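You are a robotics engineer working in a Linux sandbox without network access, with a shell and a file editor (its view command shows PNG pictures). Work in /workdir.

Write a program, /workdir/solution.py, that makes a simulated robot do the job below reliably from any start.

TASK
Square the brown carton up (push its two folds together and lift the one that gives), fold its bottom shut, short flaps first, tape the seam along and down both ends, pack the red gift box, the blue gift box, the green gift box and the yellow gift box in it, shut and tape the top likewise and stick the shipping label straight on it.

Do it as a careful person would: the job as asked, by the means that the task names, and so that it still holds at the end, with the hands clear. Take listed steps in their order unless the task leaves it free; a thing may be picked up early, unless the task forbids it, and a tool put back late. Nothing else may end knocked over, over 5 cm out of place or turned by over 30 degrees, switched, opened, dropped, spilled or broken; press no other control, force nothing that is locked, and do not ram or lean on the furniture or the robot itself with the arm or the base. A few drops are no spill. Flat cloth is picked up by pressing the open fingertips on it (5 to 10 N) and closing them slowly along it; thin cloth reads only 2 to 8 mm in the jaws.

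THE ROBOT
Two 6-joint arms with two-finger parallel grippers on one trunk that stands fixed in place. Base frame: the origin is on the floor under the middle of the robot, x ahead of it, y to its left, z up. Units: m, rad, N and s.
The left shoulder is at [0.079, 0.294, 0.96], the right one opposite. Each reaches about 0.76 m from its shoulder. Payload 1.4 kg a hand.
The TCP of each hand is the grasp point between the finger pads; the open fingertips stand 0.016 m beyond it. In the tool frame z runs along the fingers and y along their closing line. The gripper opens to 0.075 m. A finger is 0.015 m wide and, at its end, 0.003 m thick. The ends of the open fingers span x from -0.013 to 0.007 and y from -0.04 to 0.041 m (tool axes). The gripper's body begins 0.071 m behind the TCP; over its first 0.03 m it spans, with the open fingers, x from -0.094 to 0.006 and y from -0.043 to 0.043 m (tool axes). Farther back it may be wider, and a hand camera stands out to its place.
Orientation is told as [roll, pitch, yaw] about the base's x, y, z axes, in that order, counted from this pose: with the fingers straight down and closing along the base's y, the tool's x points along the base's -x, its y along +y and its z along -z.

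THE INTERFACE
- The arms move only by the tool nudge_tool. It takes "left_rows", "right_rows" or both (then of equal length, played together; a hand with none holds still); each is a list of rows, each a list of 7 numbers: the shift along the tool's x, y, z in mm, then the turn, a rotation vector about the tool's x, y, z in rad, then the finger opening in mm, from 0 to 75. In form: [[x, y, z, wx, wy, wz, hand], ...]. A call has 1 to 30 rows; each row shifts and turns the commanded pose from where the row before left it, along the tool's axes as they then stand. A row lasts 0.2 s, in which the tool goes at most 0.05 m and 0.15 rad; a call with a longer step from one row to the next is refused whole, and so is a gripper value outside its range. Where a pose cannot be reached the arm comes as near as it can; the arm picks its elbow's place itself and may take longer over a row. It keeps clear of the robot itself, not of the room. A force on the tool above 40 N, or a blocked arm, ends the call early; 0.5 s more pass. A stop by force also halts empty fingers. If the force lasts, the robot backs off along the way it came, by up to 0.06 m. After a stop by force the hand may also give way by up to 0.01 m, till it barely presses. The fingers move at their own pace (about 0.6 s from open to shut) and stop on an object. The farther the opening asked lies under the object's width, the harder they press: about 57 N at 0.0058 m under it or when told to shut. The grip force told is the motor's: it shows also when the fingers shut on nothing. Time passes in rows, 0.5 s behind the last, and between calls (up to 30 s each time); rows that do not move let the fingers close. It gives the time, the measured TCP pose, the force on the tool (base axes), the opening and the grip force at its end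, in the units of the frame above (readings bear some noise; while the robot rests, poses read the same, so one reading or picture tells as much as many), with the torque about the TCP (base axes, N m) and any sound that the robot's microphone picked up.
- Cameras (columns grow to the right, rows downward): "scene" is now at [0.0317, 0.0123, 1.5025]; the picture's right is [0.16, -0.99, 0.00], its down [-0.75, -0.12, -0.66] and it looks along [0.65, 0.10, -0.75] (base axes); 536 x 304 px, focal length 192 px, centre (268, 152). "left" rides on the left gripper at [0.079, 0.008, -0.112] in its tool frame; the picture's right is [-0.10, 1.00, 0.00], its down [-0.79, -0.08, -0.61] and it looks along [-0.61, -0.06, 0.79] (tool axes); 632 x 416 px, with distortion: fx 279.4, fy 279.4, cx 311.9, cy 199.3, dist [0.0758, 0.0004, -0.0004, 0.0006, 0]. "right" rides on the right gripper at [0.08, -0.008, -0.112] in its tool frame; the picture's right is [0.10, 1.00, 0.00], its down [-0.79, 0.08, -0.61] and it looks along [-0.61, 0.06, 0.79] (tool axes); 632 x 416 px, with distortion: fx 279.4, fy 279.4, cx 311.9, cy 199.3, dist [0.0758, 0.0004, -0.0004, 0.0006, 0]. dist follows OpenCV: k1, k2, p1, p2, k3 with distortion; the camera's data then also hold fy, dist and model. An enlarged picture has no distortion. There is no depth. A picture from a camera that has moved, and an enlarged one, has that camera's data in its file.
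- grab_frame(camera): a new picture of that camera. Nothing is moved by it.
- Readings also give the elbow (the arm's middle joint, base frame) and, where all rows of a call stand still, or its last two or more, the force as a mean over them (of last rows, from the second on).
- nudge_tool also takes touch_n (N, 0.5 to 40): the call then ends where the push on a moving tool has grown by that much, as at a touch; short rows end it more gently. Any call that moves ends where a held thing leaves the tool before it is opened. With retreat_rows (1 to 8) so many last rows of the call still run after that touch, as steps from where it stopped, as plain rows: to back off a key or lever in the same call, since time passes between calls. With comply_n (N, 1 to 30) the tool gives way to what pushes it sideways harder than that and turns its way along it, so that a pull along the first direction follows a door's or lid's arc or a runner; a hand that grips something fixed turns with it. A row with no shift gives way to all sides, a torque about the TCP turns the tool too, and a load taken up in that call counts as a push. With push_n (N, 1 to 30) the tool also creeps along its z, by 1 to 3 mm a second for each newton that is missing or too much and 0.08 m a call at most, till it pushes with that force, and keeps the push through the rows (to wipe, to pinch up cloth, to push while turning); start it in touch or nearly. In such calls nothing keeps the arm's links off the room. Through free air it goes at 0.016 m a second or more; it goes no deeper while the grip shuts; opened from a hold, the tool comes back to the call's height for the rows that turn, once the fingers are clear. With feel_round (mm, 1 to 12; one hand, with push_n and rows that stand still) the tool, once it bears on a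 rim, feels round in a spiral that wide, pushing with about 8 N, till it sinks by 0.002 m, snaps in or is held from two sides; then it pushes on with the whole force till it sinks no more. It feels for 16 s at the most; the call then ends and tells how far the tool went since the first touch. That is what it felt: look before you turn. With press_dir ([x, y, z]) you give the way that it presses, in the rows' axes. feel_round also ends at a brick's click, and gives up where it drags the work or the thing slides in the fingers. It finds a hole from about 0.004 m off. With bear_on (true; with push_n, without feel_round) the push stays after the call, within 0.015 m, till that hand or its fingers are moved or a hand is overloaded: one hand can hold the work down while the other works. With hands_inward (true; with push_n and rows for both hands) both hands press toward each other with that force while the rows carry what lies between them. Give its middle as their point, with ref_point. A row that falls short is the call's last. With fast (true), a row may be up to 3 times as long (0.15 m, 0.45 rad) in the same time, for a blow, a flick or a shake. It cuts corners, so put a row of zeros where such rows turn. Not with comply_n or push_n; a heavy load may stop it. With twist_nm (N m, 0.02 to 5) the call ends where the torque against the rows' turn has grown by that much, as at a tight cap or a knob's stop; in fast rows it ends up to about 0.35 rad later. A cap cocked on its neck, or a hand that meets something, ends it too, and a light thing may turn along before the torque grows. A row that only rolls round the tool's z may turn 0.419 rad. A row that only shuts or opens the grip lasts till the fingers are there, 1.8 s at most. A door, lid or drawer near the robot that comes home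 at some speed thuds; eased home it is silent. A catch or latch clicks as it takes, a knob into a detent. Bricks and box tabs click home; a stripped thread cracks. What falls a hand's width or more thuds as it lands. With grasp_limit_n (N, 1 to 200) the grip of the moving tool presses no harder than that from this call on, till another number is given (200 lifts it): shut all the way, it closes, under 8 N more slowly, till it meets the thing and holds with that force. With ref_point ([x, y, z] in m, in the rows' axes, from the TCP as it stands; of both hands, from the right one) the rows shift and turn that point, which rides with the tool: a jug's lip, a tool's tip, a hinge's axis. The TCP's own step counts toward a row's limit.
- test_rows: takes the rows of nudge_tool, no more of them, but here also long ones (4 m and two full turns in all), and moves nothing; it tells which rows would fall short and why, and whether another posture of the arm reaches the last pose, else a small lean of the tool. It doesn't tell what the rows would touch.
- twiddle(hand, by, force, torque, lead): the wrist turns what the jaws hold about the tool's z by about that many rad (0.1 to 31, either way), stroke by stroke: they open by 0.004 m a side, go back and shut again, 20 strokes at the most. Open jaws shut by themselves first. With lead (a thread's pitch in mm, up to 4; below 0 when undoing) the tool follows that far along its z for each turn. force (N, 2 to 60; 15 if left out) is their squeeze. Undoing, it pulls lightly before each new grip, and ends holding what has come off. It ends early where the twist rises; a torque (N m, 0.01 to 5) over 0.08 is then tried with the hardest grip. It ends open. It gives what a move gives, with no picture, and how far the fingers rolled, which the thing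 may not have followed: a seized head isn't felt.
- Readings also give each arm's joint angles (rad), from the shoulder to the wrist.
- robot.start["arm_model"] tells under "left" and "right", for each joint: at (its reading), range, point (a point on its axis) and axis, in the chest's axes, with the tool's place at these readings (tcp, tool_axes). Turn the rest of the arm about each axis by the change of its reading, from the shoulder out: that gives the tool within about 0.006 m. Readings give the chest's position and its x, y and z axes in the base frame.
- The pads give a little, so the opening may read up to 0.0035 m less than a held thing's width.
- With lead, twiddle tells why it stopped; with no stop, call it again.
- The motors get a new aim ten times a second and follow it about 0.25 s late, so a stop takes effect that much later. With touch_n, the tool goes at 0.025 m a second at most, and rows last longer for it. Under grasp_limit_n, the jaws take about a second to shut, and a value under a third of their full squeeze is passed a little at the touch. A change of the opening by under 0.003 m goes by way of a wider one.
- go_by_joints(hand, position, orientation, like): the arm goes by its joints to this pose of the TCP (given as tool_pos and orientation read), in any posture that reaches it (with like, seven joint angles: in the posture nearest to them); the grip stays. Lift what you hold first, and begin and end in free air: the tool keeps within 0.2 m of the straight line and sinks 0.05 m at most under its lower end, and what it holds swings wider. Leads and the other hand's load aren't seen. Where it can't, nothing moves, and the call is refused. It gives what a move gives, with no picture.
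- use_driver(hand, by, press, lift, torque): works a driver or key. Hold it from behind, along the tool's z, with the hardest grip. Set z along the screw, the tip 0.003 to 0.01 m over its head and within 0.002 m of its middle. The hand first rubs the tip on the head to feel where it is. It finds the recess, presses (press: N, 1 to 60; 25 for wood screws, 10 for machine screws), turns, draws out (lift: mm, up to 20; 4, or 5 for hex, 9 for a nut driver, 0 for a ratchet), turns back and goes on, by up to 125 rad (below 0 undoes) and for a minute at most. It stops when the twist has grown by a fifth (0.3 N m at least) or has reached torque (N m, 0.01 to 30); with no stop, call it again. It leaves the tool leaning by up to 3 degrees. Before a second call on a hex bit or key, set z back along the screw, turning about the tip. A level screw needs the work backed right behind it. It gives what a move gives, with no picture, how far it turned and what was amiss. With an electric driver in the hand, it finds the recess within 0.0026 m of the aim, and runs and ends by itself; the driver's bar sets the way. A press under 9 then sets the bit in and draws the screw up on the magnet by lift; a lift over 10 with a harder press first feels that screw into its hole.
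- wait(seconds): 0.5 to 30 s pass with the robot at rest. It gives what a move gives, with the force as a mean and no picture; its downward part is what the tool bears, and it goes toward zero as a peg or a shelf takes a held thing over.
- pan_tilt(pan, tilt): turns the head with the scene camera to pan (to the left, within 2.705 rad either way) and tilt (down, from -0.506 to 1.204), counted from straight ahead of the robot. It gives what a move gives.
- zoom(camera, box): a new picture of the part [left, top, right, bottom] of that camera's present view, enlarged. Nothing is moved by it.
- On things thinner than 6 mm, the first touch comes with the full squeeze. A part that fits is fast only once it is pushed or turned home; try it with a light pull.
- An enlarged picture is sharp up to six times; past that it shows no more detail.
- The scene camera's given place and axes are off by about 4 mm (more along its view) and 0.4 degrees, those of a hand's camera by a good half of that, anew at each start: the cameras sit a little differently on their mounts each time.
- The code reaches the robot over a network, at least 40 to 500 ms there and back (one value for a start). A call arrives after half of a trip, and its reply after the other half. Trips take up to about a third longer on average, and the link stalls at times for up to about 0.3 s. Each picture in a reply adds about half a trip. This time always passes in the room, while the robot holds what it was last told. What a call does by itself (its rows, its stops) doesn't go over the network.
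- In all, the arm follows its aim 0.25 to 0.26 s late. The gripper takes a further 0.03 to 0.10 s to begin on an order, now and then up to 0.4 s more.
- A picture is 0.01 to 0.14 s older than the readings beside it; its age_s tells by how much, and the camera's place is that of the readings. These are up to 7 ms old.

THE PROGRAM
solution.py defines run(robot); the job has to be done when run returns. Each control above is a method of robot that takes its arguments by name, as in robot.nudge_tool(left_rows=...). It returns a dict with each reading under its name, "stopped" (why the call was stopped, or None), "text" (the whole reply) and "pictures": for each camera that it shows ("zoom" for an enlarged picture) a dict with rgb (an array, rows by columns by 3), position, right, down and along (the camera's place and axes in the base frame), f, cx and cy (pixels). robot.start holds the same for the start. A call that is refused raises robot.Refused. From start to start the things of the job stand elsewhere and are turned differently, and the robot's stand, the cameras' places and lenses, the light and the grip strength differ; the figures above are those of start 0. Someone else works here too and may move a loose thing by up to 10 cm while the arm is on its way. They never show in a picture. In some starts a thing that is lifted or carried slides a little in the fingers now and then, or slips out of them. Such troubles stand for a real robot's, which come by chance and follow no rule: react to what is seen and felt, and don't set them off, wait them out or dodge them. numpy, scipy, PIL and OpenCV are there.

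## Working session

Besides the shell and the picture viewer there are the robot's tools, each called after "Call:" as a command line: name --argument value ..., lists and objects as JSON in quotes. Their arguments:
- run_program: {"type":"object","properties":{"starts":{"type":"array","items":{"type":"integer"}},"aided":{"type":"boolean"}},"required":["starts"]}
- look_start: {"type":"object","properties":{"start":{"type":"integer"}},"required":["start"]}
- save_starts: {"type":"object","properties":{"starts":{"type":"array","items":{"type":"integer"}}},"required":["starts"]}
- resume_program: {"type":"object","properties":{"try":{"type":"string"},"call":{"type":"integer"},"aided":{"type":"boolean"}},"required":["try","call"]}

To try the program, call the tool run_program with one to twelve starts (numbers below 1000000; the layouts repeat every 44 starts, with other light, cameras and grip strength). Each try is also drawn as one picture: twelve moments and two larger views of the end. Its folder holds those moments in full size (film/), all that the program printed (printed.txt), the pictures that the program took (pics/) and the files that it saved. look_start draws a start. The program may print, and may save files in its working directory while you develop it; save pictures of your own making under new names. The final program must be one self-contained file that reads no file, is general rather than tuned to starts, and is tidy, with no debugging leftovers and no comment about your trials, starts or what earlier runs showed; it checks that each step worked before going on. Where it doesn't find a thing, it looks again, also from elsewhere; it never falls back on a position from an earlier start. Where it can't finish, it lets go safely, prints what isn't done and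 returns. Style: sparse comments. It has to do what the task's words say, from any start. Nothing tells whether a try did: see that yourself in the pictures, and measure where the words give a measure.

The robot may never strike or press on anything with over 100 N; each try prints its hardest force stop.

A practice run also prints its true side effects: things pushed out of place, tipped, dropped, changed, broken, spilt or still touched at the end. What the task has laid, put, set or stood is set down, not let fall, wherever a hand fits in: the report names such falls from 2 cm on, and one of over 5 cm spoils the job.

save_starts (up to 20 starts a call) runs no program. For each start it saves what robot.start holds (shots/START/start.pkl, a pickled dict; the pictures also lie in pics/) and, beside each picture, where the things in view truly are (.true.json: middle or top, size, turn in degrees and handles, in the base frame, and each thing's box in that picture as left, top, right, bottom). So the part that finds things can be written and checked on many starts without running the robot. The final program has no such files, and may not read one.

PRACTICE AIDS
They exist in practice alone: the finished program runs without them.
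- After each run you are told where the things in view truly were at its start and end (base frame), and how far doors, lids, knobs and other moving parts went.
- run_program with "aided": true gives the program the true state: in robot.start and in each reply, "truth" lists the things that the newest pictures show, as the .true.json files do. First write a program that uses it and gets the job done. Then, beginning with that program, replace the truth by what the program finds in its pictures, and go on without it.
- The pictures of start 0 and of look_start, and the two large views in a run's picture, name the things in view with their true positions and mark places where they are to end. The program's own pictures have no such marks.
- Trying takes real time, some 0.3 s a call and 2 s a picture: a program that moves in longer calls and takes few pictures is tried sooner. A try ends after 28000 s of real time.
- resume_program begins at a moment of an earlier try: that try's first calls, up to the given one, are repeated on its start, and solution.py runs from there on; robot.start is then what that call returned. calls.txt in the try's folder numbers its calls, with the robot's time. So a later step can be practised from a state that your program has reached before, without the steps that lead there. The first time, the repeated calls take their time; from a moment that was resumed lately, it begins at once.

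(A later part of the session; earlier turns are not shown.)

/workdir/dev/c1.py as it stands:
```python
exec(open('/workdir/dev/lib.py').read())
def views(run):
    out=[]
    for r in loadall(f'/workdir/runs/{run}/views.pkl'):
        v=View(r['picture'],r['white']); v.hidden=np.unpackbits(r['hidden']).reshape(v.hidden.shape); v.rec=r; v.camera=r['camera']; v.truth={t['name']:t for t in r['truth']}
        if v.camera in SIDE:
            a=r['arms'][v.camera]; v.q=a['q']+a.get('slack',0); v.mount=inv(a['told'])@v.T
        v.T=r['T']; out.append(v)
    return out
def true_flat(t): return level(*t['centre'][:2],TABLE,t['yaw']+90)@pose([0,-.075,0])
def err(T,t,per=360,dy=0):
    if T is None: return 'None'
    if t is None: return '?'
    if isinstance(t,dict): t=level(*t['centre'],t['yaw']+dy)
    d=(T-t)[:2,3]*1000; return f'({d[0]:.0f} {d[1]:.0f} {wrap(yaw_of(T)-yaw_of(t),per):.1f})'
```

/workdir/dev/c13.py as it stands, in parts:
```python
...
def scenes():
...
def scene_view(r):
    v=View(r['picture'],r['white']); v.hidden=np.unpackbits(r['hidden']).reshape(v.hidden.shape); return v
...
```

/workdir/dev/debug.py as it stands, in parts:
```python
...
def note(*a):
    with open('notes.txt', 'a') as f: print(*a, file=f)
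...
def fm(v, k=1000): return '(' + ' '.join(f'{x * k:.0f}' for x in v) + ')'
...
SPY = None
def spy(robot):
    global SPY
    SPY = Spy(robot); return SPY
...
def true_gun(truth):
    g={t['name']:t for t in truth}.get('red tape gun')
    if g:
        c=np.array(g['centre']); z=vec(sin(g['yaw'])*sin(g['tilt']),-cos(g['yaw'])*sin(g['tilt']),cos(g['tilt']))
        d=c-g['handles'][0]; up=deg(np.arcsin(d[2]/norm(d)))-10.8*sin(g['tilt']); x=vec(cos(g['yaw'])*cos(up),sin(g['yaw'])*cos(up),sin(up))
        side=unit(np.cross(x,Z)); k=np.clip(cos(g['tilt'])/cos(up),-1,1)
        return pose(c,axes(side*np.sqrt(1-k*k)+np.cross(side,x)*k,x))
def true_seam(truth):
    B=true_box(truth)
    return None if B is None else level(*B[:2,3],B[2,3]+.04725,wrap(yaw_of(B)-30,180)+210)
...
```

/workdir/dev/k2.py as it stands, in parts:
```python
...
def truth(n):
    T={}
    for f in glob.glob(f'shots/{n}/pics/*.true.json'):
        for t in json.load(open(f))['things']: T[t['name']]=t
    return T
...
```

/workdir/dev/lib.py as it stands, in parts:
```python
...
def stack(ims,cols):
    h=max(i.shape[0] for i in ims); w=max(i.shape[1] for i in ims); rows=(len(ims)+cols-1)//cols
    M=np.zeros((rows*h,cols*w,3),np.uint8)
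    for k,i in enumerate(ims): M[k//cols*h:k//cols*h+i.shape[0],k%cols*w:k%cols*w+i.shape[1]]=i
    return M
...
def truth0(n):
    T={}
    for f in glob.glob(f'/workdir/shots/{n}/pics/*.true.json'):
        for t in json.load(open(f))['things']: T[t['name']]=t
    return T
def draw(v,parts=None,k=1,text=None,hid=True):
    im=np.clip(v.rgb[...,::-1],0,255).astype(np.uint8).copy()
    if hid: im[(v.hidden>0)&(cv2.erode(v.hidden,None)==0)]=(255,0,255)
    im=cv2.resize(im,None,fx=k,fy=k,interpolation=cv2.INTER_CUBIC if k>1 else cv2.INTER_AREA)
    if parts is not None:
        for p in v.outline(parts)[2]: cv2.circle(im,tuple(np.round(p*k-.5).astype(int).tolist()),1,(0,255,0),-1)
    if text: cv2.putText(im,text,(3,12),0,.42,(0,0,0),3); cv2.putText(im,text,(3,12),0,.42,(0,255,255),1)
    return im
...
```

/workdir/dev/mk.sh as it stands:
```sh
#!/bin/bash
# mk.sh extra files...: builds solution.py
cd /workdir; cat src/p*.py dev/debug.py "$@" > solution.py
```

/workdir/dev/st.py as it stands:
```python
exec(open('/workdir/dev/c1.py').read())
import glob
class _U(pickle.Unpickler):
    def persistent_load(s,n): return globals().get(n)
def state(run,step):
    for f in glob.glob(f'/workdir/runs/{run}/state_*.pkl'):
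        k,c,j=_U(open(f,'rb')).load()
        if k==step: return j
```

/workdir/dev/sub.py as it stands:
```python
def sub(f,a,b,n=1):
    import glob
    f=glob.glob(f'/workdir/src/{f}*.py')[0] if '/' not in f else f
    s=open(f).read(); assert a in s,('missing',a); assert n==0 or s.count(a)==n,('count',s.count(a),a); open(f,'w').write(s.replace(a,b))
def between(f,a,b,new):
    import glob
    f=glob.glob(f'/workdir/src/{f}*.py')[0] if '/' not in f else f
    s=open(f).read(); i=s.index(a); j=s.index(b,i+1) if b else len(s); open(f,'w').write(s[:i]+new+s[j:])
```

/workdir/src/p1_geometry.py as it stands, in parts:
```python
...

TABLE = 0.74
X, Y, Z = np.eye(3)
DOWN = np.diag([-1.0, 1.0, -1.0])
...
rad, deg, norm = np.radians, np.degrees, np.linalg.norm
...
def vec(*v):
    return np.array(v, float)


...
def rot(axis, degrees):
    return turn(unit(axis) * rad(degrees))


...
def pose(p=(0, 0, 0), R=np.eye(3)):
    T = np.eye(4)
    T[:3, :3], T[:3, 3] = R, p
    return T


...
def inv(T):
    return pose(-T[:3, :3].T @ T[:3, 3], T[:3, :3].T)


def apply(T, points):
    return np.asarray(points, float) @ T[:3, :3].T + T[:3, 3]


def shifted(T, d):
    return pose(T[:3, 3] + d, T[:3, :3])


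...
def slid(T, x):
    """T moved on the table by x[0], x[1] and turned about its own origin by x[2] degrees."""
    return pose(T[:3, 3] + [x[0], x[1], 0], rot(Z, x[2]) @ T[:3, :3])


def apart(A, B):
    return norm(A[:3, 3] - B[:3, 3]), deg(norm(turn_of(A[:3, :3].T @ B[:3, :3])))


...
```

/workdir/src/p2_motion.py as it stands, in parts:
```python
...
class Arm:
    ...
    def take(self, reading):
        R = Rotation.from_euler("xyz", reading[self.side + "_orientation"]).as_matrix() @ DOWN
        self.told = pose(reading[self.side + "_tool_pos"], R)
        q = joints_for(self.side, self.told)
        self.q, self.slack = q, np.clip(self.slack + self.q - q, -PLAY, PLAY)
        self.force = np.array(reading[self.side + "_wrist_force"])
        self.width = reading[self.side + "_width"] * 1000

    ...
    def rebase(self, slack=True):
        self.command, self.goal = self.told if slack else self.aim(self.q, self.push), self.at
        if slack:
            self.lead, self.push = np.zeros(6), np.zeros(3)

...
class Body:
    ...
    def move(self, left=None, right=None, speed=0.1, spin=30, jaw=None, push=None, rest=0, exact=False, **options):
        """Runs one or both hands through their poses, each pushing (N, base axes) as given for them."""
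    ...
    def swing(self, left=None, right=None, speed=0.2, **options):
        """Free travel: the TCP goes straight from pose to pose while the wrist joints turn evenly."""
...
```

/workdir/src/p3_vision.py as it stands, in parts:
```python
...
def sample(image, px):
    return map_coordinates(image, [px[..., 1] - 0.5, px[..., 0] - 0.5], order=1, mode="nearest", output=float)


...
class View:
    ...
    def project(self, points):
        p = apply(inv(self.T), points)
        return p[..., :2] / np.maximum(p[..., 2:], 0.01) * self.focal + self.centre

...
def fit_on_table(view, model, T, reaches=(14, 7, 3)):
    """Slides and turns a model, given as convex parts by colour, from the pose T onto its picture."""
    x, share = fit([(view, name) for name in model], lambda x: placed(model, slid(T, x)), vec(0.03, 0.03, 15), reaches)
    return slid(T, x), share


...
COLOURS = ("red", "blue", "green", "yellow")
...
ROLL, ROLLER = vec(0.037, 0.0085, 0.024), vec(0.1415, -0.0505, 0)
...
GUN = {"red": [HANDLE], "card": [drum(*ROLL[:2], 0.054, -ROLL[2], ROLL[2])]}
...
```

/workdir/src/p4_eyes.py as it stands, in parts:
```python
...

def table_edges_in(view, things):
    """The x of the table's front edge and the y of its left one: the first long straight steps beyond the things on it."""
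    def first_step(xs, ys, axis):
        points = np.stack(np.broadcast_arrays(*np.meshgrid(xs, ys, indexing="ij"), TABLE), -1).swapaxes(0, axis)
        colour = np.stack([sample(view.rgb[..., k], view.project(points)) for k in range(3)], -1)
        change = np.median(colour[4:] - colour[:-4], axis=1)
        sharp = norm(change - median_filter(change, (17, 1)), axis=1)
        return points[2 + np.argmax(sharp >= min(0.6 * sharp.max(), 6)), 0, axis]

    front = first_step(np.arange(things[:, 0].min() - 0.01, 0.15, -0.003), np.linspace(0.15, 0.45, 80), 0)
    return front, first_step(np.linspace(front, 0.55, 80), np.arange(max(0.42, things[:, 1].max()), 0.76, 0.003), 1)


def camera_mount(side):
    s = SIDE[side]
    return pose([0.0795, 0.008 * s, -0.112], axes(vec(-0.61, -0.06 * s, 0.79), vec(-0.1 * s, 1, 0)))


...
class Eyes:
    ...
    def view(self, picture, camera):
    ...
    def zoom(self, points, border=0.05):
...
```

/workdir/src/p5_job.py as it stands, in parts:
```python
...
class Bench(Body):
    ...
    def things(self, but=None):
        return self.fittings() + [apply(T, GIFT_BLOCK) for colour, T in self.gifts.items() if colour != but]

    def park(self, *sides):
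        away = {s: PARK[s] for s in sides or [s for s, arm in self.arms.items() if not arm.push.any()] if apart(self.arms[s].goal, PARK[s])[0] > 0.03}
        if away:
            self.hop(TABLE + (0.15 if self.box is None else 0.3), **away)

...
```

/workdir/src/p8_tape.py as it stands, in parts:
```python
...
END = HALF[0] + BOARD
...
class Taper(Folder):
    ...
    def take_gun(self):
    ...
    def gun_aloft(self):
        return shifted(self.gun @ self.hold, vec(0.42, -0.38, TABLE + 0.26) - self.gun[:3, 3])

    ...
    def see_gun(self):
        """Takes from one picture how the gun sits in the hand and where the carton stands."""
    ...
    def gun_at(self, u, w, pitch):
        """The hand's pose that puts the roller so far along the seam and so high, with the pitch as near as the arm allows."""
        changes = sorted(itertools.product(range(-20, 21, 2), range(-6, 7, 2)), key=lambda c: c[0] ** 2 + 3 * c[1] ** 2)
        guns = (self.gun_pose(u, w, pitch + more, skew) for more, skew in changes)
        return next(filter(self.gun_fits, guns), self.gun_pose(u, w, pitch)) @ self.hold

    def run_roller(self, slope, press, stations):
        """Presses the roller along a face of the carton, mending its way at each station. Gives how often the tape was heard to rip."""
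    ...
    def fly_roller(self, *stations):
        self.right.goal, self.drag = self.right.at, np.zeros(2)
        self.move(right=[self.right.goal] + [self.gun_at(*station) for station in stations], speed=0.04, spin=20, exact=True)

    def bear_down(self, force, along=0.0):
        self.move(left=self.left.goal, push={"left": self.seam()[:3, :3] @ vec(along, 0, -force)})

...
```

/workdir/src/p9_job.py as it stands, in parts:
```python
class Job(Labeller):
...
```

View /workdir/m.png

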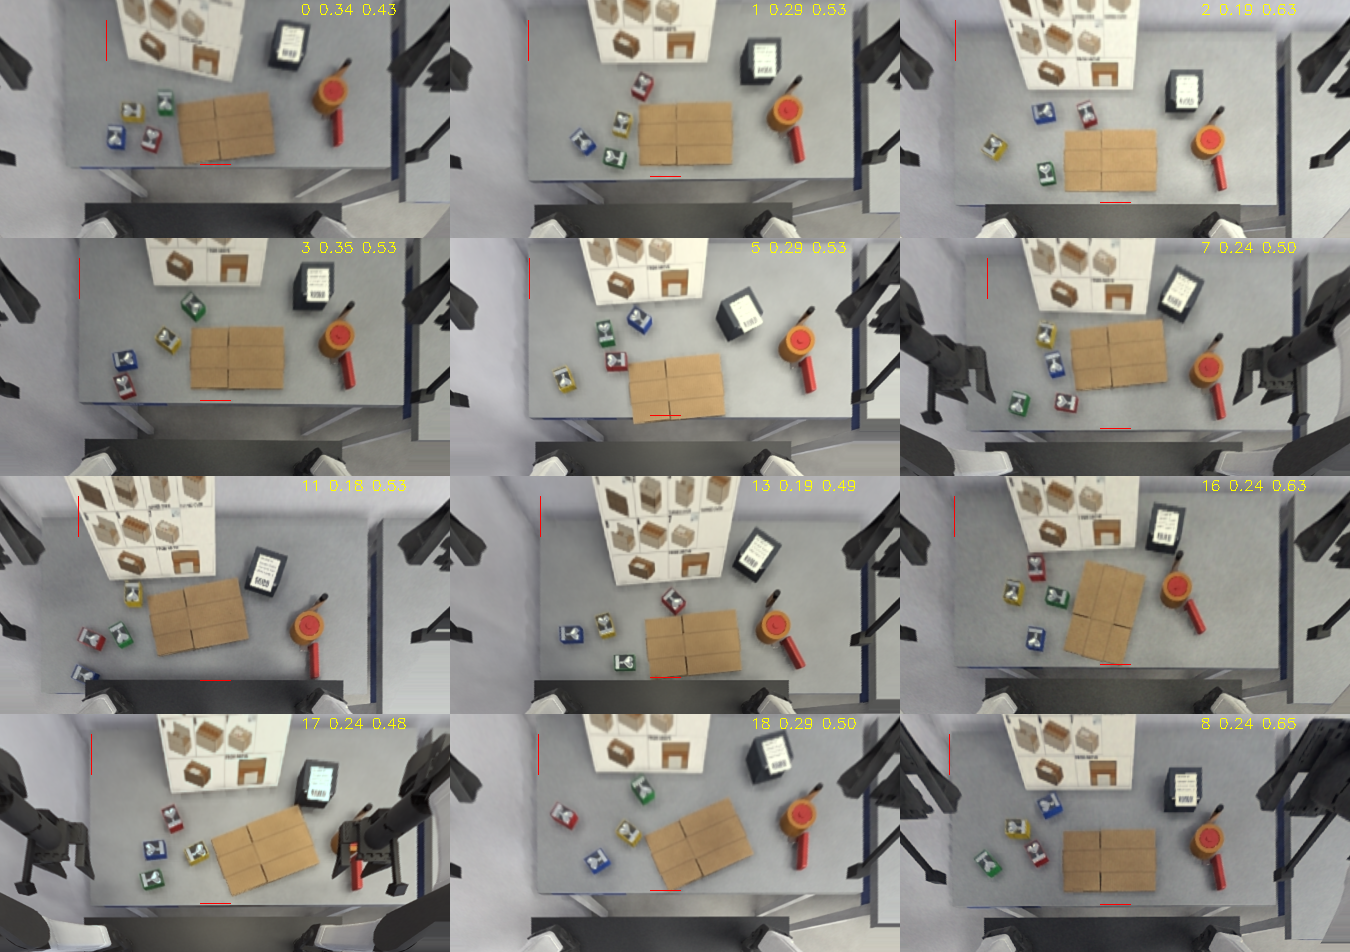

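```bash
cd /workdir && cat > /tmp/ed.py <<'E'
exec(open('/workdir/dev/sub.py').read())
between('p4','def table_edges_in','def camera_mount','''def table_edges_in(view, things):
    """The x of the table's front edge and the y of its left one, from the long straight steps of light beyond the things on it."""
    def steps(xs, ys, axis):
        points = np.stack(np.broadcast_arrays(*np.meshgrid(xs, ys, indexing="ij"), TABLE), -1).swapaxes(0, axis)
        light = np.log(5 + sample(view.rgb.mean(2), view.project(points)))
        change = np.pad(np.median(light[4:] - light[:-4], axis=1), 2)
        return change - median_filter(change, 17)

    xs, ys, depth = np.arange(things[:, 0].min() - 0.01, 0.15, -0.003), np.arange(0.42, 0.76, 0.003), np.linspace(0.38, 0.72, 80)
    ahead = abs(steps(xs, np.linspace(-0.55, 0.45, 150), 0))
    sides = steps(depth, ys - TABLE_WIDTH, 1) + 3 * abs(steps(depth, ys, 1))
    return xs[np.argmax(ahead >= min(0.6 * ahead.max(), 0.08))], max(ys[sides.argmax()], things[:, 1].max() + 0.08)


''')
sub('p1','TABLE = 0.74','TABLE, TABLE_WIDTH = 0.74, 1.3')
E
python3 /tmp/ed.py; cat > /tmp/t.py <<'E'
__name__='x'
exec(open('/workdir/dev/c13.py').read())
S=scenes()
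for n in sorted(S):
    v=scene_view(S[n]); t={**truth0(n),**{k['name']:k for k in S[n]['truth']}}
    print(n,np.round(table_edges_in(v,np.array([t[c+' gift box']['centre'] for c in COLOURS if c+' gift box' in t])),3),end='; ')
E
python3 /tmp/t.py
cat > dev/x8.py <<'E'
def run(robot):
    robot=spy(robot); j=Job(robot); j.park()
    A=pose([.5,.3,.9],rot(Y,-20)@DOWN); Bp=shifted(A,vec(-.06,0,.06))
    def probe(tag):
        o=[]
        for T in (Bp,A,shifted(A,-.03*Z)): j.move(left=T,exact=True); o.append(fm(j.left.miss)+f' {apart(j.left.at,j.left.goal)[1]:.1f}')
        print(tag,*o)
    def gbj(s,T,**k):
        a=j.arms[s]; t=SPY.time
        try: r=robot.go_by_joints(hand=s,position=T[:3,3].tolist(),orientation=Rotation.from_matrix(T[:3,:3]@DOWN).as_euler('xyz').tolist(),**k)
        except robot.Refused as e: print('refused',e); return
        old=a.told
        for b in j.arms.values(): b.take(r)
        print('gbj',round(r['time']-t,1),r['stopped'],fm((a.told-old)[:3,3]),j.left.force,j.right.force,a.width,[l for l in r['text'].split('\n') if not l.startswith(('left','right','time','chest','head'))])
    j.swing(left=Bp); probe('fresh')
    gbj('left',j.left.command); probe('after same')
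    for k in range(2):
        j.move(left=shifted(A,.1*Z),touch_n=.5); print('stop?',SPY.last['stopped']); probe('after stop')
        j.left.rebase(); gbj('left',j.left.command); probe('resynced')
    P=pose([.37,-.25,.756],DOWN); j.swing(right=shifted(P,.05*Z),jaw=0); j.move(right=P,speed=.03,push={'right':-10*Z},rest=3); print('press',j.right.force)
    gbj('left',j.left.command); gbj('right',j.right.command); j.move(right=P,push={'right':-10*Z},rest=3); print('press',j.right.force)
    C=j.right.command
    j.move(left=shifted(A,.1*Z),touch_n=.5); print('stop?',SPY.last['stopped'],j.right.force)
    gbj('right',C); j.right.command=C; j.right.push=-10*Z
    for h in (.05,.1,.05): j.move(right=shifted(P,h*Z),exact=True); print(fm(j.right.miss))
E
dev/mk.sh dev/x8.py
```

```text
0 [0.34  0.585]; 1 [0.293 0.537]; 2 [0.192 0.642]; 3 [0.347 0.534]; 4 [0.249 0.483]; 5 [0.289 0.54 ]; 6 [0.343 0.543]; 7 [0.239 0.579]; 8 [0.24  0.645]; 11 [0.182 0.678]; 13 [0.192 0.507]; 15 [0.285 0.54 ]; 16 [0.242 0.633]; 17 [0.243 0.483]; 18 [0.292 0.498]; 
```

Call:
run_program --starts '[0]' --aided true

```text
start 0: the program ran to its end; ended at 74 s after 35 calls; force stops 0; side effects: none; picture: runs/048_start0/film.png
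truly, at the start (base frame, m): brown carton middle [0.473, 0.026, 0.742], turned -83.0 degrees; red gift box middle [0.431, 0.24, 0.756], turned -108.0 degrees; brown carton inside top [0.433, 0.021, 0.818], turned -83.0 degrees; blue gift box middle [0.441, 0.378, 0.756], turned 86.0 degrees; green gift box middle [0.575, 0.186, 0.756], turned 89.0 degrees; yellow gift box middle [0.538, 0.314, 0.756], turned -4.0 degrees; shipping label middle [0.743, -0.279, 0.815], turned -99.0 degrees; brown carton front bottom flap middle [0.389, 0.016, 0.742], turned to 0.0 degrees (shut 90.0, open 0.0); brown carton back bottom flap middle [0.407, -0.133, 0.751], turned to 0.0 degrees (shut 90.0, open 0.0); brown carton left bottom flap middle [0.389, 0.051, 0.748], turned to 0.0 degrees (shut 90.0, open 0.0); brown carton left wall middle [0.469, 0.061, 0.748], turned to 2.0 degrees (shut 90.0, open 0.0); brown carton back wall middle [0.49, -0.123, 0.751], turned to 178.0 degrees (shut 90.0, open 0.0); brown carton left top flap middle [0.548, 0.07, 0.748], turned to 0.0 degrees (shut 90.0, open 0.0); brown carton front top flap middle [0.556, 0.036, 0.742], turned to 0.0 degrees (shut 90.0, open 0.0); brown carton back top flap middle [0.573, -0.113, 0.751], turned to 0.0 degrees (shut 90.0, open 0.0)
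truly, at the end (base frame, m): brown carton middle [0.473, 0.026, 0.742], turned -83.0 degrees; red gift box middle [0.431, 0.24, 0.756], turned -108.0 degrees; brown carton inside top [0.433, 0.021, 0.818], turned -83.0 degrees; blue gift box middle [0.441, 0.378, 0.756], turned 86.0 degrees; green gift box middle [0.575, 0.186, 0.756], turned 89.0 degrees; yellow gift box middle [0.538, 0.314, 0.756], turned -4.0 degrees; shipping label middle [0.743, -0.279, 0.815], turned -99.0 degrees; brown carton right bottom flap middle [0.415, -0.167, 0.744], turned to -0.0 degrees (shut 90.0, open 0.0); brown carton back bottom flap middle [0.407, -0.133, 0.751], turned to 0.0 degrees (shut 90.0, open 0.0); brown carton back wall middle [0.49, -0.123, 0.751], turned to 178.0 degrees (shut 90.0, open 0.0); brown carton back top flap middle [0.573, -0.113, 0.751], turned to 0.0 degrees (shut 90.0, open 0.0); brown carton left top flap middle [0.548, 0.07, 0.748], turned to 0.0 degrees (shut 90.0, open 0.0); brown carton left wall middle [0.469, 0.061, 0.748], turned to 2.0 degrees (shut 90.0, open 0.0); brown carton front bottom flap middle [0.389, 0.016, 0.742], turned to 0.0 degrees (shut 90.0, open 0.0); brown carton left bottom flap middle [0.389, 0.051, 0.748], turned to 0.0 degrees (shut 90.0, open 0.0); red tape gun middle [0.556, -0.456, 0.769], turned 2.0 degrees
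truly, parts that move: brown carton front bottom flap turns from 90 (shut) to 0 (open) degrees: 0 at the start, 0 to 0 on the way, 0 at the end; brown carton back bottom flap turns from 90 (shut) to 0 (open) degrees: 0 at the start, 0 to 0 on the way, 0 at the end; brown carton left bottom flap turns from 90 (shut) to 0 (open) degrees: 0 at the start, 0 to 0 on the way, 0 at the end; brown carton left wall turns from 90 (shut) to 0 (open) degrees: 2 at the start, 2 to 2 on the way, 2 at the end; brown carton back wall turns from 90 (shut) to 0 (open) degrees: 178 at the start, 178 to 178 on the way, 178 at the end; brown carton left top flap turns from 90 (shut) to 0 (open) degrees: 0 at the start, 0 to 0 on the way, 0 at the end; brown carton front top flap turns from 90 (shut) to 0 (open) degrees: 0 at the start, 0 to 0 on the way, 0 at the end; brown carton back top flap turns from 90 (shut) to 0 (open) degrees: 0 at the start, 0 to 0 on the way, 0 at the end
fresh (0 1 -6) 0.5 (-3 1 -3) 0.7 (-4 1 -7) 1.2
gbj 1.0 None (0 0 0) [1.1 0.1 0.8] [ 0.   0.9 -1.7] 75.1 []
after same (-1 1 -3) 0.1 (-4 1 -5) 0.9 (-6 1 -5) 1.3
stop? stopped in row 1 (left hand): the force on the tool changed by as much as was asked; the commanded pose now lies on the row's line, as far along as the tool got
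after stop (-3 1 -0) 0.8 (-3 1 -0) 0.6 (-4 1 -2) 0.1
gbj 1.2 None (-0 0 -0) [0.7 0.1 0.4] [ 0.  -0.2  0.4] 75.1 []
resynced (-1 1 -5) 0.7 (-3 1 -5) 0.8 (-6 1 -7) 1.4
stop? stopped in row 1 (left hand): the force on the tool changed by as much as was asked; the commanded pose now lies on the row's line, as far along as the tool got
after stop (-0 1 3) 1.6 (-3 1 -2) 0.4 (-3 1 -4) 0.2
gbj 1.1 None (-0 0 -0) [ 0.1  1.  -0.3] [-0.1  0.7  0.1] 75.1 []
resynced (-2 1 -5) 0.5 (-2 1 -4) 0.7 (-4 1 -5) 1.2
press [ 1.5 -2.  21.2]
gbj 1.1 None (0 -1 0) [-0.6 -0.2 -0.2] [ 1.  -1.1 21.9] 75.1 []
gbj 1.1 None (1 -3 1) [ 0.9  0.1 -0.4] [-3.5  0.7 13.2] 0.0 []
press [-4.   1.7 12.6]
stop? stopped in row 1 (left hand): the force on the tool changed by as much as was asked; the commanded pose now lies on the row's line, as far along as the tool got [0.8 0.9 2.8]
gbj 1.1 None (1 -2 -1) [0.  0.6 0.5] [-3.7  0.7 12.9] 0.0 []
(1 5 2)
(-1 4 -1)
(-3 3 0)
```

```bash
cd /workdir && sed -n '/^def draw/,$p' dev/lib.py; cat > /tmp/t.py <<'E'
exec(open('/workdir/dev/st.py').read())
ims=[]
for run in ('047_start3','047_start5','047_start11'):
    V=views(run); j=state(run,11)
    for v in [v for v in V if v.rec['by'].startswith('is_packed')][-1:]+[v for v in V if v.rec['by'].startswith('take_gun')]:
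        ims.append(cv2.resize(draw(v,None,text=run+v.rec['by']),None,fx=.7,fy=.7,interpolation=cv2.INTER_AREA))
cv2.imwrite('/workdir/m.png',stack(ims,3))
E
python3 /tmp/t.py
```

```text
def draw(v,parts=None,k=1,text=None,hid=True):
    im=np.clip(v.rgb[...,::-1],0,255).astype(np.uint8).copy()
    if hid: im[(v.hidden>0)&(cv2.erode(v.hidden,None)==0)]=(255,0,255)
    im=cv2.resize(im,None,fx=k,fy=k,interpolation=cv2.INTER_CUBIC if k>1 else cv2.INTER_AREA)
    if parts is not None:
        for p in v.outline(parts)[2]: cv2.circle(im,tuple(np.round(p*k-.5).astype(int).tolist()),1,(0,255,0),-1)
    if text: cv2.putText(im,text,(3,12),0,.42,(0,0,0),3); cv2.putText(im,text,(3,12),0,.42,(0,255,255),1)
    return im
def show(ims,cols): cv2.imwrite('/workdir/m.png',stack(ims,cols))
```

View /workdir/m.png

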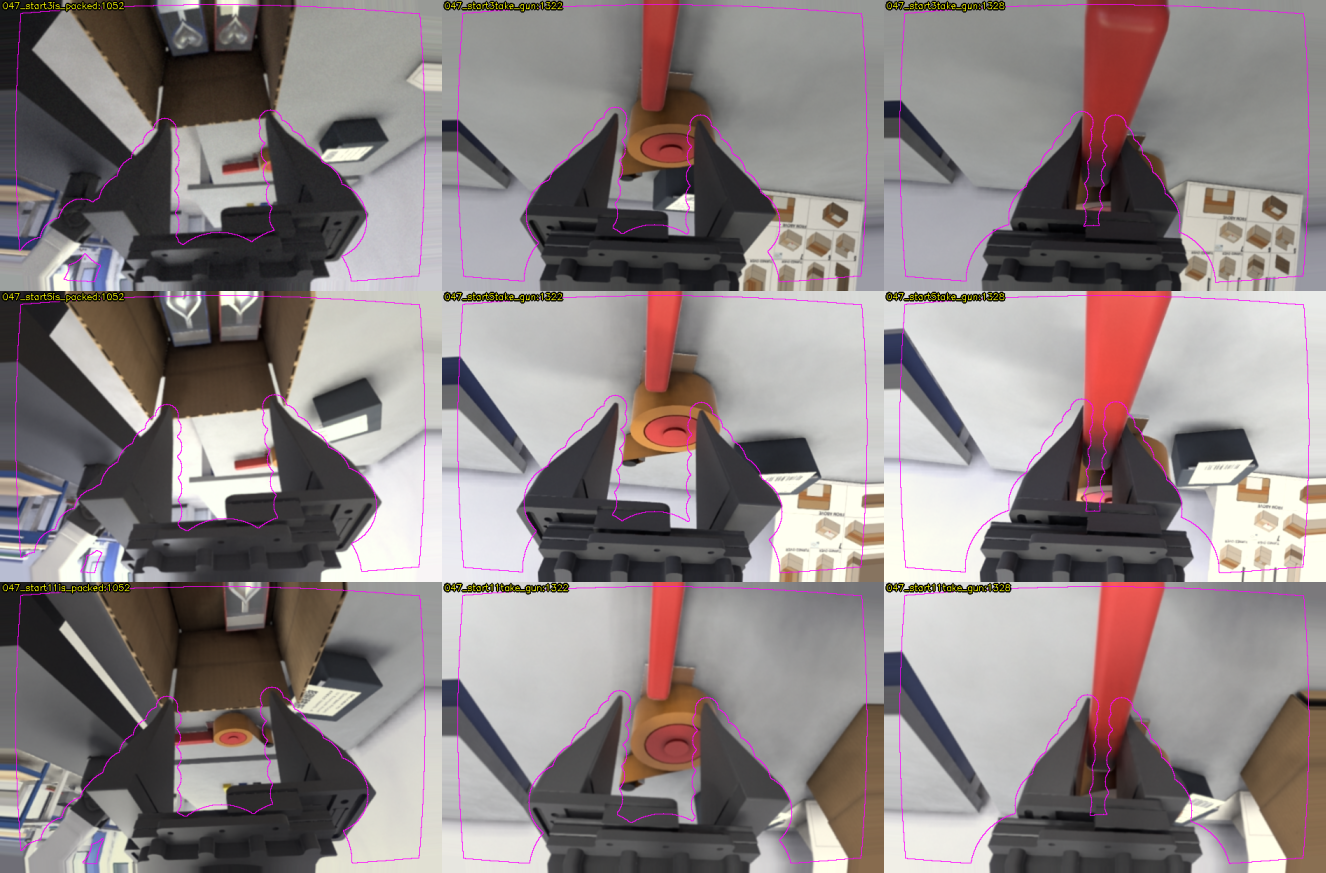

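```bash
cd /workdir && cat > /tmp/t.py <<'E'
exec(open('/workdir/dev/st.py').read())
for n in (0,2,3,5,11):
    run=f'047_start{n}'; V=views(run); v=[v for v in V if v.rec['by'].startswith('take_gun')][0]; t=v.truth['red tape gun']; j=state(run,7)
    o=[]
    for d in ((0,0,0),(.008,-.006,3),(.03,0,0),(-.04,0,0),(0,.03,0),(0,0,15)):
        T,s=fit_on_table(v,GUN,slid(j.gun,d),(24,14,7,3)); o.append(f'{err(T,t)}{s:.2f}')
    print(n,err(j.gun,t),*o)
E
python3 /tmp/t.py; for s in 0 3 5 11; do echo "-- $s"; grep -E "run_roller|fly_roller" runs/047_start$s/notes.txt | sed 's/.*\(run\|fly\)_roller:[0-9]* \(([^)]*)\) \(p[0-9]*\) d([^)]*) T/\1\3/; s/ B(.*[]0-9]\( *[a-z, ]*\)$/\1/; s/run//; s/, //g; s/ *rip/*/g' | tr '\n' ' '; echo; done
```

```text
0 (-2 0 0.5) (-0 -0 0.9)0.77 (-0 -0 1.0)0.77 (-0 -0 1.0)0.76 (-24 -0 1.8)0.52 (12 21 -3.1)0.04 (-0 -0 1.0)0.77
2 (-3 2 0.2) (5 2 0.6)0.72 (5 2 0.6)0.71 (5 2 0.6)0.71 (-18 -2 1.0)0.52 (6 19 -1.2)0.07 (5 2 0.6)0.72
3 (-3 -3 -0.4) (7 -3 0.1)0.72 (7 -3 0.1)0.73 (7 -3 0.1)0.74 (-17 -6 0.7)0.50 (5 27 1.4)0.07 (7 -3 0.2)0.70
5 (-2 -0 0.2) (2 3 0.7)0.75 (2 3 0.7)0.75 (7 4 0.7)0.65 (-21 -0 1.7)0.53 (2 3 -0.2)0.24 (2 3 0.7)0.75
11 (-4 -3 -0.2) (-0 -5 -0.0)0.76 (-0 -5 -0.0)0.77 (0 -5 -0.0)0.79 (-23 -5 0.8)0.62 (4 6 1.3)0.07 (-0 -5 -0.0)0.76
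-- 0
flyp75(-127 5 -68) p76(-126 11 -53) p75(-125 11 -53) p76(-124 6 -34)* p74(-124 6 -25) p73(-124 6 -4)* p74(-123 5 -8) flyp67(-130 11 21) flyp65(-96 3 25)* p66(-94 -0 12)* p61(-100 3 11) p59(-70 0 12)** p56(-50 -2 12)* p53(-33 -2 11)* p50(-19 -2 12)* p47(2 -4 11)* p46(23 -3 11)* p45(38 -4 11)* p44(61 -10 11)* p42(75 -8 10)* p41(90 -6 11) p40(103 -6 11)* flyp38(138 -4 -13) p37(126 -4 -9)* p38(127 -7 -15) p38(128 -7 -29)* p38(127 -8 -35) p38(127 -8 -46)* p38(127 -9 -54) p46(127 -9 -54) p50(128 -10 -53) snap flyp43(154 -6 31) 
-- 3
flyp73(-138 7 -54) p75(-125 7 -57) p76(-125 7 -46)* p77(-123 5 -50) p77(-127 1 -33)* p76(-125 1 -31) p75(-124 2 -5)* flyp68(-129 3 13)* flyp66(-96 4 21) p65(-94 5 12) p61(-94 5 11) p58(-84 5 12)* p56(-59 3 11)* p53(-41 4 11)* p51(-22 2 11)* p48(-5 1 12)* p47(13 1 11)* p45(33 1 10)* p44(52 -3 11)* p42(68 -2 11)* p41(81 -4 12)* p41(100 -4 11)* flyp40(136 -1 -20) p40(125 1 -20)* p39(126 -2 -21) p38(126 -5 -28) p38(126 -5 -37) p38(127 -5 -48)* p40(126 -5 -57) p46(128 -5 -58) p51(128 -5 -57) snap flyp43(152 -4 33) 
-- 5
flyp76(-137 -1 -42) p77(-126 2 -50) p77(-125 3 -49) p77(-125 4 -33)* p76(-125 4 -32) p77(-123 5 -22) p76(-121 1 3)* flyp68(-126 8 20) flyp65(-91 3 26) p66(-87 3 12)* p62(-84 4 12) p58(-79 3 12) p55(-57 3 11)* p53(-38 2 12)* p50(-20 3 12)* p48(-2 3 11)* p46(15 -0 12)* p45(34 -0 11)* p43(53 -8 11)* p42(70 -7 12)* p41(88 -8 11)* p40(101 -7 11)* flyp39(136 -5 -15) p38(127 -7 -15)* p38(126 -10 -15) p38(126 -9 -29)* p38(126 -9 -40) p40(126 -9 -48)* p41(125 -10 -56) p46(125 -11 -54) p50(129 -11 -55) snap flyp43(149 -5 31) 
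-- 11
flyp77(-133 3 -53) p77(-125 0 -58) p77(-123 1 -58) p77(-126 1 -45)* p76(-124 1 -27)* p75(-124 2 -21) p76(-125 3 -20)* flyp67(-131 4 13) snap flyp65(-99 0 17) p63(-99 -4 11)* p61(-95 -2 12) p58(-76 1 12)* p56(-57 4 11)* p54(-39 4 12)* p50(-22 4 12)* p47(-6 4 12)* p47(15 4 11)* p45(31 4 11)* p43(50 -0 11)* p41(66 -0 12)* p41(82 -3 12)* p40(97 -3 11)* flyp39(134 -0 -17) p39(125 -5 -14)* p38(126 -9 -17) p37(126 -8 -25)* p40(126 -7 -37) p38(127 -6 -47)* p40(125 -3 -57) p46(125 -4 -55) p49(128 -3 -55) snap flyp43(151 -1 28) 
```

```bash
cd /workdir && for f in $(grep -l snap runs/*/notes.txt); do echo "-- $f"; grep -B2 snap $f | sed 's/ B(.*[]0-9]\( *[a-z, ]*\)$/\1/' | cut -c1-130; done | grep -v "^--$" | head -70; grep -B9 -A3 -m1 snap runs/047_start11/notes.txt | cut -c1-120
```

```text
-- runs/032_start2/notes.txt
## 45 roller [142.  12. -88.] F [ 2.8 -0.9 -4.6]
 t280.8 r (213 -113 1016) e(-31 -8 -12)(-1 6 -0) F(-9 -6 1) w21.8
   > heard: snap
-- runs/040_start1/notes.txt
 #278 564s run_roller:1276 r(295 -69 855) e(-2 4 2) F(-5 -1 -6) w22
  ## (114 -56) (127 -9 -53) p46 d (-2 -5) | (127 -10 -58)
   > heard: snap
-- runs/041_start1/notes.txt
resumed /workdir/runs/035_start1/state_478.90_0.355.pkl 478.9
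   > heard: snap
-- runs/042_start1/notes.txt
 #279 run_roller:1350 (124 1 -52) p36 d(12 -3) T(126 -4 -60)
 #280 run_roller:1350 (124 6 -57) p46 d(13 -3) T(125 -1 -64)
 #281 run_roller:1350 (124 6 -57) p49 d(11 -5) T(128 -1 -64) snap
-- runs/044_start1/notes.txt
 #495 run_roller:1365 (123 6 -28) p39 d(-1 -4) T(127 8 -34)
 #496 run_roller:1365 (123 6 -38) p40 d(-1 -6) T(126 8 -42) rip
 #497 run_roller:1365 (125 4 -47) p36 d(-2 -8) T(127 6 -51) snap, rip
 #501 tape_seam:1423 l(455 37 879) e(4 2 -3) F(0 0 -2) w40
 #502 park:828 l(348 357 1159) e(2 -3 -6) F(0 0 -2) w40
 #503 tape_seam:1425 r(401 -5 903) e(-1 -8 -8) F(-2 -1 -5) w22 snap
-- runs/047_start0/notes.txt
 #198 run_roller:1382 (121 1 -53) p38 d(0 -4) T(127 -9 -54)
 #199 run_roller:1382 (120 -1 -53) p46 d(0 -5) T(127 -9 -54)
 #200 run_roller:1382 (122 -1 -54) p50 d(0 -4) T(128 -10 -53) snap
-- runs/047_start11/notes.txt
 #199 run_roller:1382 (-115 -2 -7) p76 d(2 3) T(-125 3 -20) rip
 #200 bear_down:1396 l(403 -6 915) e(3 4 -1) F(0 0 12) w75
 #201 fly_roller:1393 (-126 2 24) p67 d(0 0) T(-131 4 13) snap
 #230 run_roller:1382 (128 3 -50) p40 d(2 -2) T(125 -3 -57)
 #231 run_roller:1382 (127 3 -47) p46 d(-0 -4) T(125 -4 -55)
 #232 run_roller:1382 (126 1 -46) p49 d(-1 -4) T(128 -3 -55) snap
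-- runs/047_start3/notes.txt
 #234 run_roller:1382 (127 2 -47) p40 d(1 -5) T(126 -5 -57)
 #235 run_roller:1382 (127 1 -50) p46 d(2 -6) T(128 -5 -58)
 #236 run_roller:1382 (128 1 -49) p51 d(2 -6) T(128 -5 -57) snap
-- runs/047_start5/notes.txt
 #250 run_roller:1382 (122 1 -56) p41 d(-3 -5) T(125 -10 -56)
 #251 run_roller:1382 (121 2 -54) p46 d(-4 -5) T(125 -11 -54)
 #252 run_roller:1382 (122 -0 -53) p50 d(-5 -5) T(129 -11 -55) snap
 #192 fly_roller:1393 (-137 -1 -41) p77 d(0 0) T(-133 3 -53) B(408 -2 861) y17 t180 w90 b[90 90 88 90]
 #193 bear_down:1396 l(402 -6 915) e(2 3 -1) F(-0 -1 13) w75 B(408 -2 861) y17 t180 w90 b[90 90 87 90]
 #194 run_roller:1382 (-123 -2 -43) p77 d(0 0) T(-125 0 -58) B(408 -2 861) y17 t180 w91 b[90 90 86 90]
 #195 run_roller:1382 (-121 -2 -43) p77 d(2 1) T(-123 1 -58) B(407 -3 861) y17 t180 w91 b[90 90 86 90]
 #196 run_roller:1382 (-117 -2 -31) p77 d(5 1) T(-126 1 -45) B(405 -4 861) y17 t180 w91 b[90 90 86 90] rip
 #197 run_roller:1382 (-116 -2 -15) p76 d(6 2) T(-124 1 -27) B(405 -4 861) y17 t180 w91 b[90 90 86 90] rip
 #198 run_roller:1382 (-117 -2 -9) p75 d(3 3) T(-124 2 -21) B(405 -4 861) y17 t180 w91 b[90 90 86 90]
 #199 run_roller:1382 (-115 -2 -7) p76 d(2 3) T(-125 3 -20) B(405 -4 861) y17 t180 w91 b[90 90 86 90] rip
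 #200 bear_down:1396 l(403 -6 915) e(3 4 -1) F(0 0 12) w75 B(405 -4 861) y17 t180 w91 b[90 90 86 90]
 #201 fly_roller:1393 (-126 2 24) p67 d(0 0) T(-131 4 13) B(405 -4 861) y17 t180 w91 b[90 90 86 90] snap
 #203 fly_roller:1393 (-95 2 27) p65 d(0 0) T(-99 0 17) B(405 -4 861) y17 t180 w91 b[90 90 86 90]
 #204 run_roller:1382 (-95 -2 20) p63 d(0 0) T(-99 -4 11) B(405 -4 861) y17 t180 w91 b[90 90 90 90] rip
 #205 run_roller:1382 (-88 -0 19) p61 d(-0 1) T(-95 -2 12) B(405 -4 861) y17 t180 w91 b[90 90 90 90]
```

```bash
cd /workdir && cat > dev/x8.py <<'E'
def exp(self):
    self.felt = vec(0, 0, 0.008); self.take_gun()
    self.swing(right=[self.gun_aloft(), self.gun_at(-0.15, 0.04, 55)], speed=0.15, exact=True); self.see_gun()
    def attach(tag):
        note('## '+tag); self.fly_roller((-0.14, -0.046, 76))
        self.run_roller(-90, 5.5, [(-END, w, 76) for w in (-0.044, -0.034, -0.022, -0.011)]); self.heard=''
    def steps(*S):
        for s in S:
            self.move(right=self.gun_at(*s),speed=.03,rest=1); spot(self)
            if 'snap' in self.heard: return
    def spot(self):
        t=SPY.last.get('truth',[]); g,s=true_gun(t),true_seam(t)
        if g is not None and s is not None: G=inv(s)@g; note('@@',fm(apply(G,ROLLER)),f"p{deg(np.arctan2(-G[2, 0], -G[0, 0])):.0f}",[l for l in SPY.last['text'].split('\n') if l.startswith('heard')])
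    self.fly_roller((-0.15, 0.02, 62), (-0.14, -0.046, 76)); self.bear_down(13,-2.5)
    attach('out'); self.right.goal=self.right.at; steps(*[(u,-.014,76) for u in np.arange(-.129,-.165,-.005)])
    attach('down'); self.right.goal=self.right.at; steps(*[(-.133,w,76) for w in np.arange(-.014,-.06,-.007)])
    attach('pitch'); self.right.goal=self.right.at; steps(*[(-.133,0,p) for p in (76,72,68,64)])
    attach('up'); self.right.goal=self.right.at; steps(*[(-.133,w,72) for w in np.arange(-.005,.05,.008)],*[(u,.05,60) for u in np.arange(-.12,-.05,.02)],*[(-.06,w,50) for w in (.07,.09,.11,.13)])
    self.eyes.zoom(self.box[:3,3],.15)
Job.tape_seam=exp
UPTO=8
def after(job): pass
E
dev/mk.sh dev/x8.py
```

```text
(no output)
```

Call:
resume_program --try "047_start11" --call 179 --aided true

```text
start 11: the program ran to its end; ended at 477 s after 61 calls; force stops 0; side effects: parcel back bottom is still touched; parcel front bottom is still touched; parcel gun is still touched; picture: runs/049_start11/film.png
truly, at the start (base frame, m): brown carton middle [0.419, 0.139, 0.742], turned -79.0 degrees; red gift box middle [0.342, 0.477, 0.756], turned 157.0 degrees; brown carton inside top [0.381, 0.132, 0.818], turned -79.0 degrees; blue gift box middle [0.198, 0.501, 0.756], turned 155.0 degrees; green gift box middle [0.359, 0.362, 0.756], turned 118.0 degrees; yellow gift box middle [0.518, 0.314, 0.756], turned 89.0 degrees; shipping label middle [0.555, -0.182, 0.815], turned -108.0 degrees; brown carton back bottom flap middle [0.365, -0.024, 0.751], turned to 0.0 degrees (shut 90.0, open 0.0); brown carton front bottom flap middle [0.337, 0.124, 0.742], turned to 0.0 degrees (shut 90.0, open 0.0); brown carton left bottom flap middle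 [0.334, 0.159, 0.748], turned to 0.0 degrees (shut 90.0, open 0.0); brown carton back wall middle [0.447, -0.008, 0.751], turned to 178.0 degrees (shut 90.0, open 0.0); brown carton left wall middle [0.413, 0.174, 0.748], turned to 2.0 degrees (shut 90.0, open 0.0); brown carton back top flap middle [0.53, 0.008, 0.751], turned to 0.0 degrees (shut 90.0, open 0.0); brown carton front top flap middle [0.502, 0.155, 0.742], turned to 0.0 degrees (shut 90.0, open 0.0); brown carton left top flap middle [0.491, 0.189, 0.748], turned to 0.0 degrees (shut 90.0, open 0.0); label feeder middle [0.58, -0.19, 0.777], turned -108.0 degrees
truly, at the end (base frame, m): brown carton middle [0.381, 0.069, 0.861], turned -164.0 degrees; red gift box middle [0.276, 0.415, 0.756], turned 60.0 degrees; blue gift box middle [0.198, 0.501, 0.756], turned 155.0 degrees; green gift box middle [0.47, 0.444, 0.756], turned 91.0 degrees; yellow gift box middle [0.518, 0.315, 0.756], turned 89.0 degrees; shipping label middle [0.555, -0.182, 0.815], turned -108.0 degrees; brown carton front bottom flap middle [0.392, 0.032, 0.911], turned to 84.5 degrees (shut 90.0, open 0.0); brown carton back bottom flap middle [0.418, -0.041, 0.907], turned to 90.3 degrees (shut 90.0, open 0.0); brown carton right bottom flap middle [0.334, -0.024, 0.903], turned to 90.0 degrees (shut 90.0, open 0.0); brown carton left bottom flap middle [0.476, 0.015, 0.903], turned to 90.0 degrees (shut 90.0, open 0.0); red tape gun middle [0.42, -0.006, 1.131], turned 13.0 degrees; brown carton back wall middle [0.429, -0.077, 0.861], turned to 88.4 degrees (shut 90.0, open 0.0); brown carton right wall middle [0.298, -0.036, 0.861], turned to 91.6 degrees (shut 90.0, open 0.0); brown carton left wall middle [0.512,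 0.027, 0.861], turned to 91.6 degrees (shut 90.0, open 0.0); brown carton front top flap middle [0.381, 0.068, 0.778], turned to 1.0 degrees (shut 90.0, open 0.0); brown carton back top flap middle [0.429, -0.077, 0.778], turned to 0.7 degrees (shut 90.0, open 0.0)
truly, parts that move: brown carton back bottom flap turns from 90 (shut) to 0 (open) degrees: 0 at the start, -2.3 to 90.3 on the way, 90.3 at the end; brown carton front bottom flap turns from 90 (shut) to 0 (open) degrees: 0 at the start, -4.3 to 87.6 on the way, 84.5 at the end; brown carton left bottom flap turns from 90 (shut) to 0 (open) degrees: 0 at the start, 0 to 138.7 on the way, 90 at the end; brown carton back wall turns from 90 (shut) to 0 (open) degrees: 178 at the start, 45 to 178 on the way, 88.4 at the end; brown carton left wall turns from 90 (shut) to 0 (open) degrees: 2 at the start, 2 to 135 on the way, 91.6 at the end; brown carton back top flap turns from 90 (shut) to 0 (open) degrees: 0 at the start, -6.3 to 4.3 on the way, 0.7 at the end; brown carton front top flap turns from 90 (shut) to 0 (open) degrees: 0 at the start, -0.2 to 9.4 on the way, 1 at the end; brown carton left top flap turns from 90 (shut) to 0 (open) degrees: 0 at the start, -1.8 to 1.8 on the way, -1.3 at the end
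```

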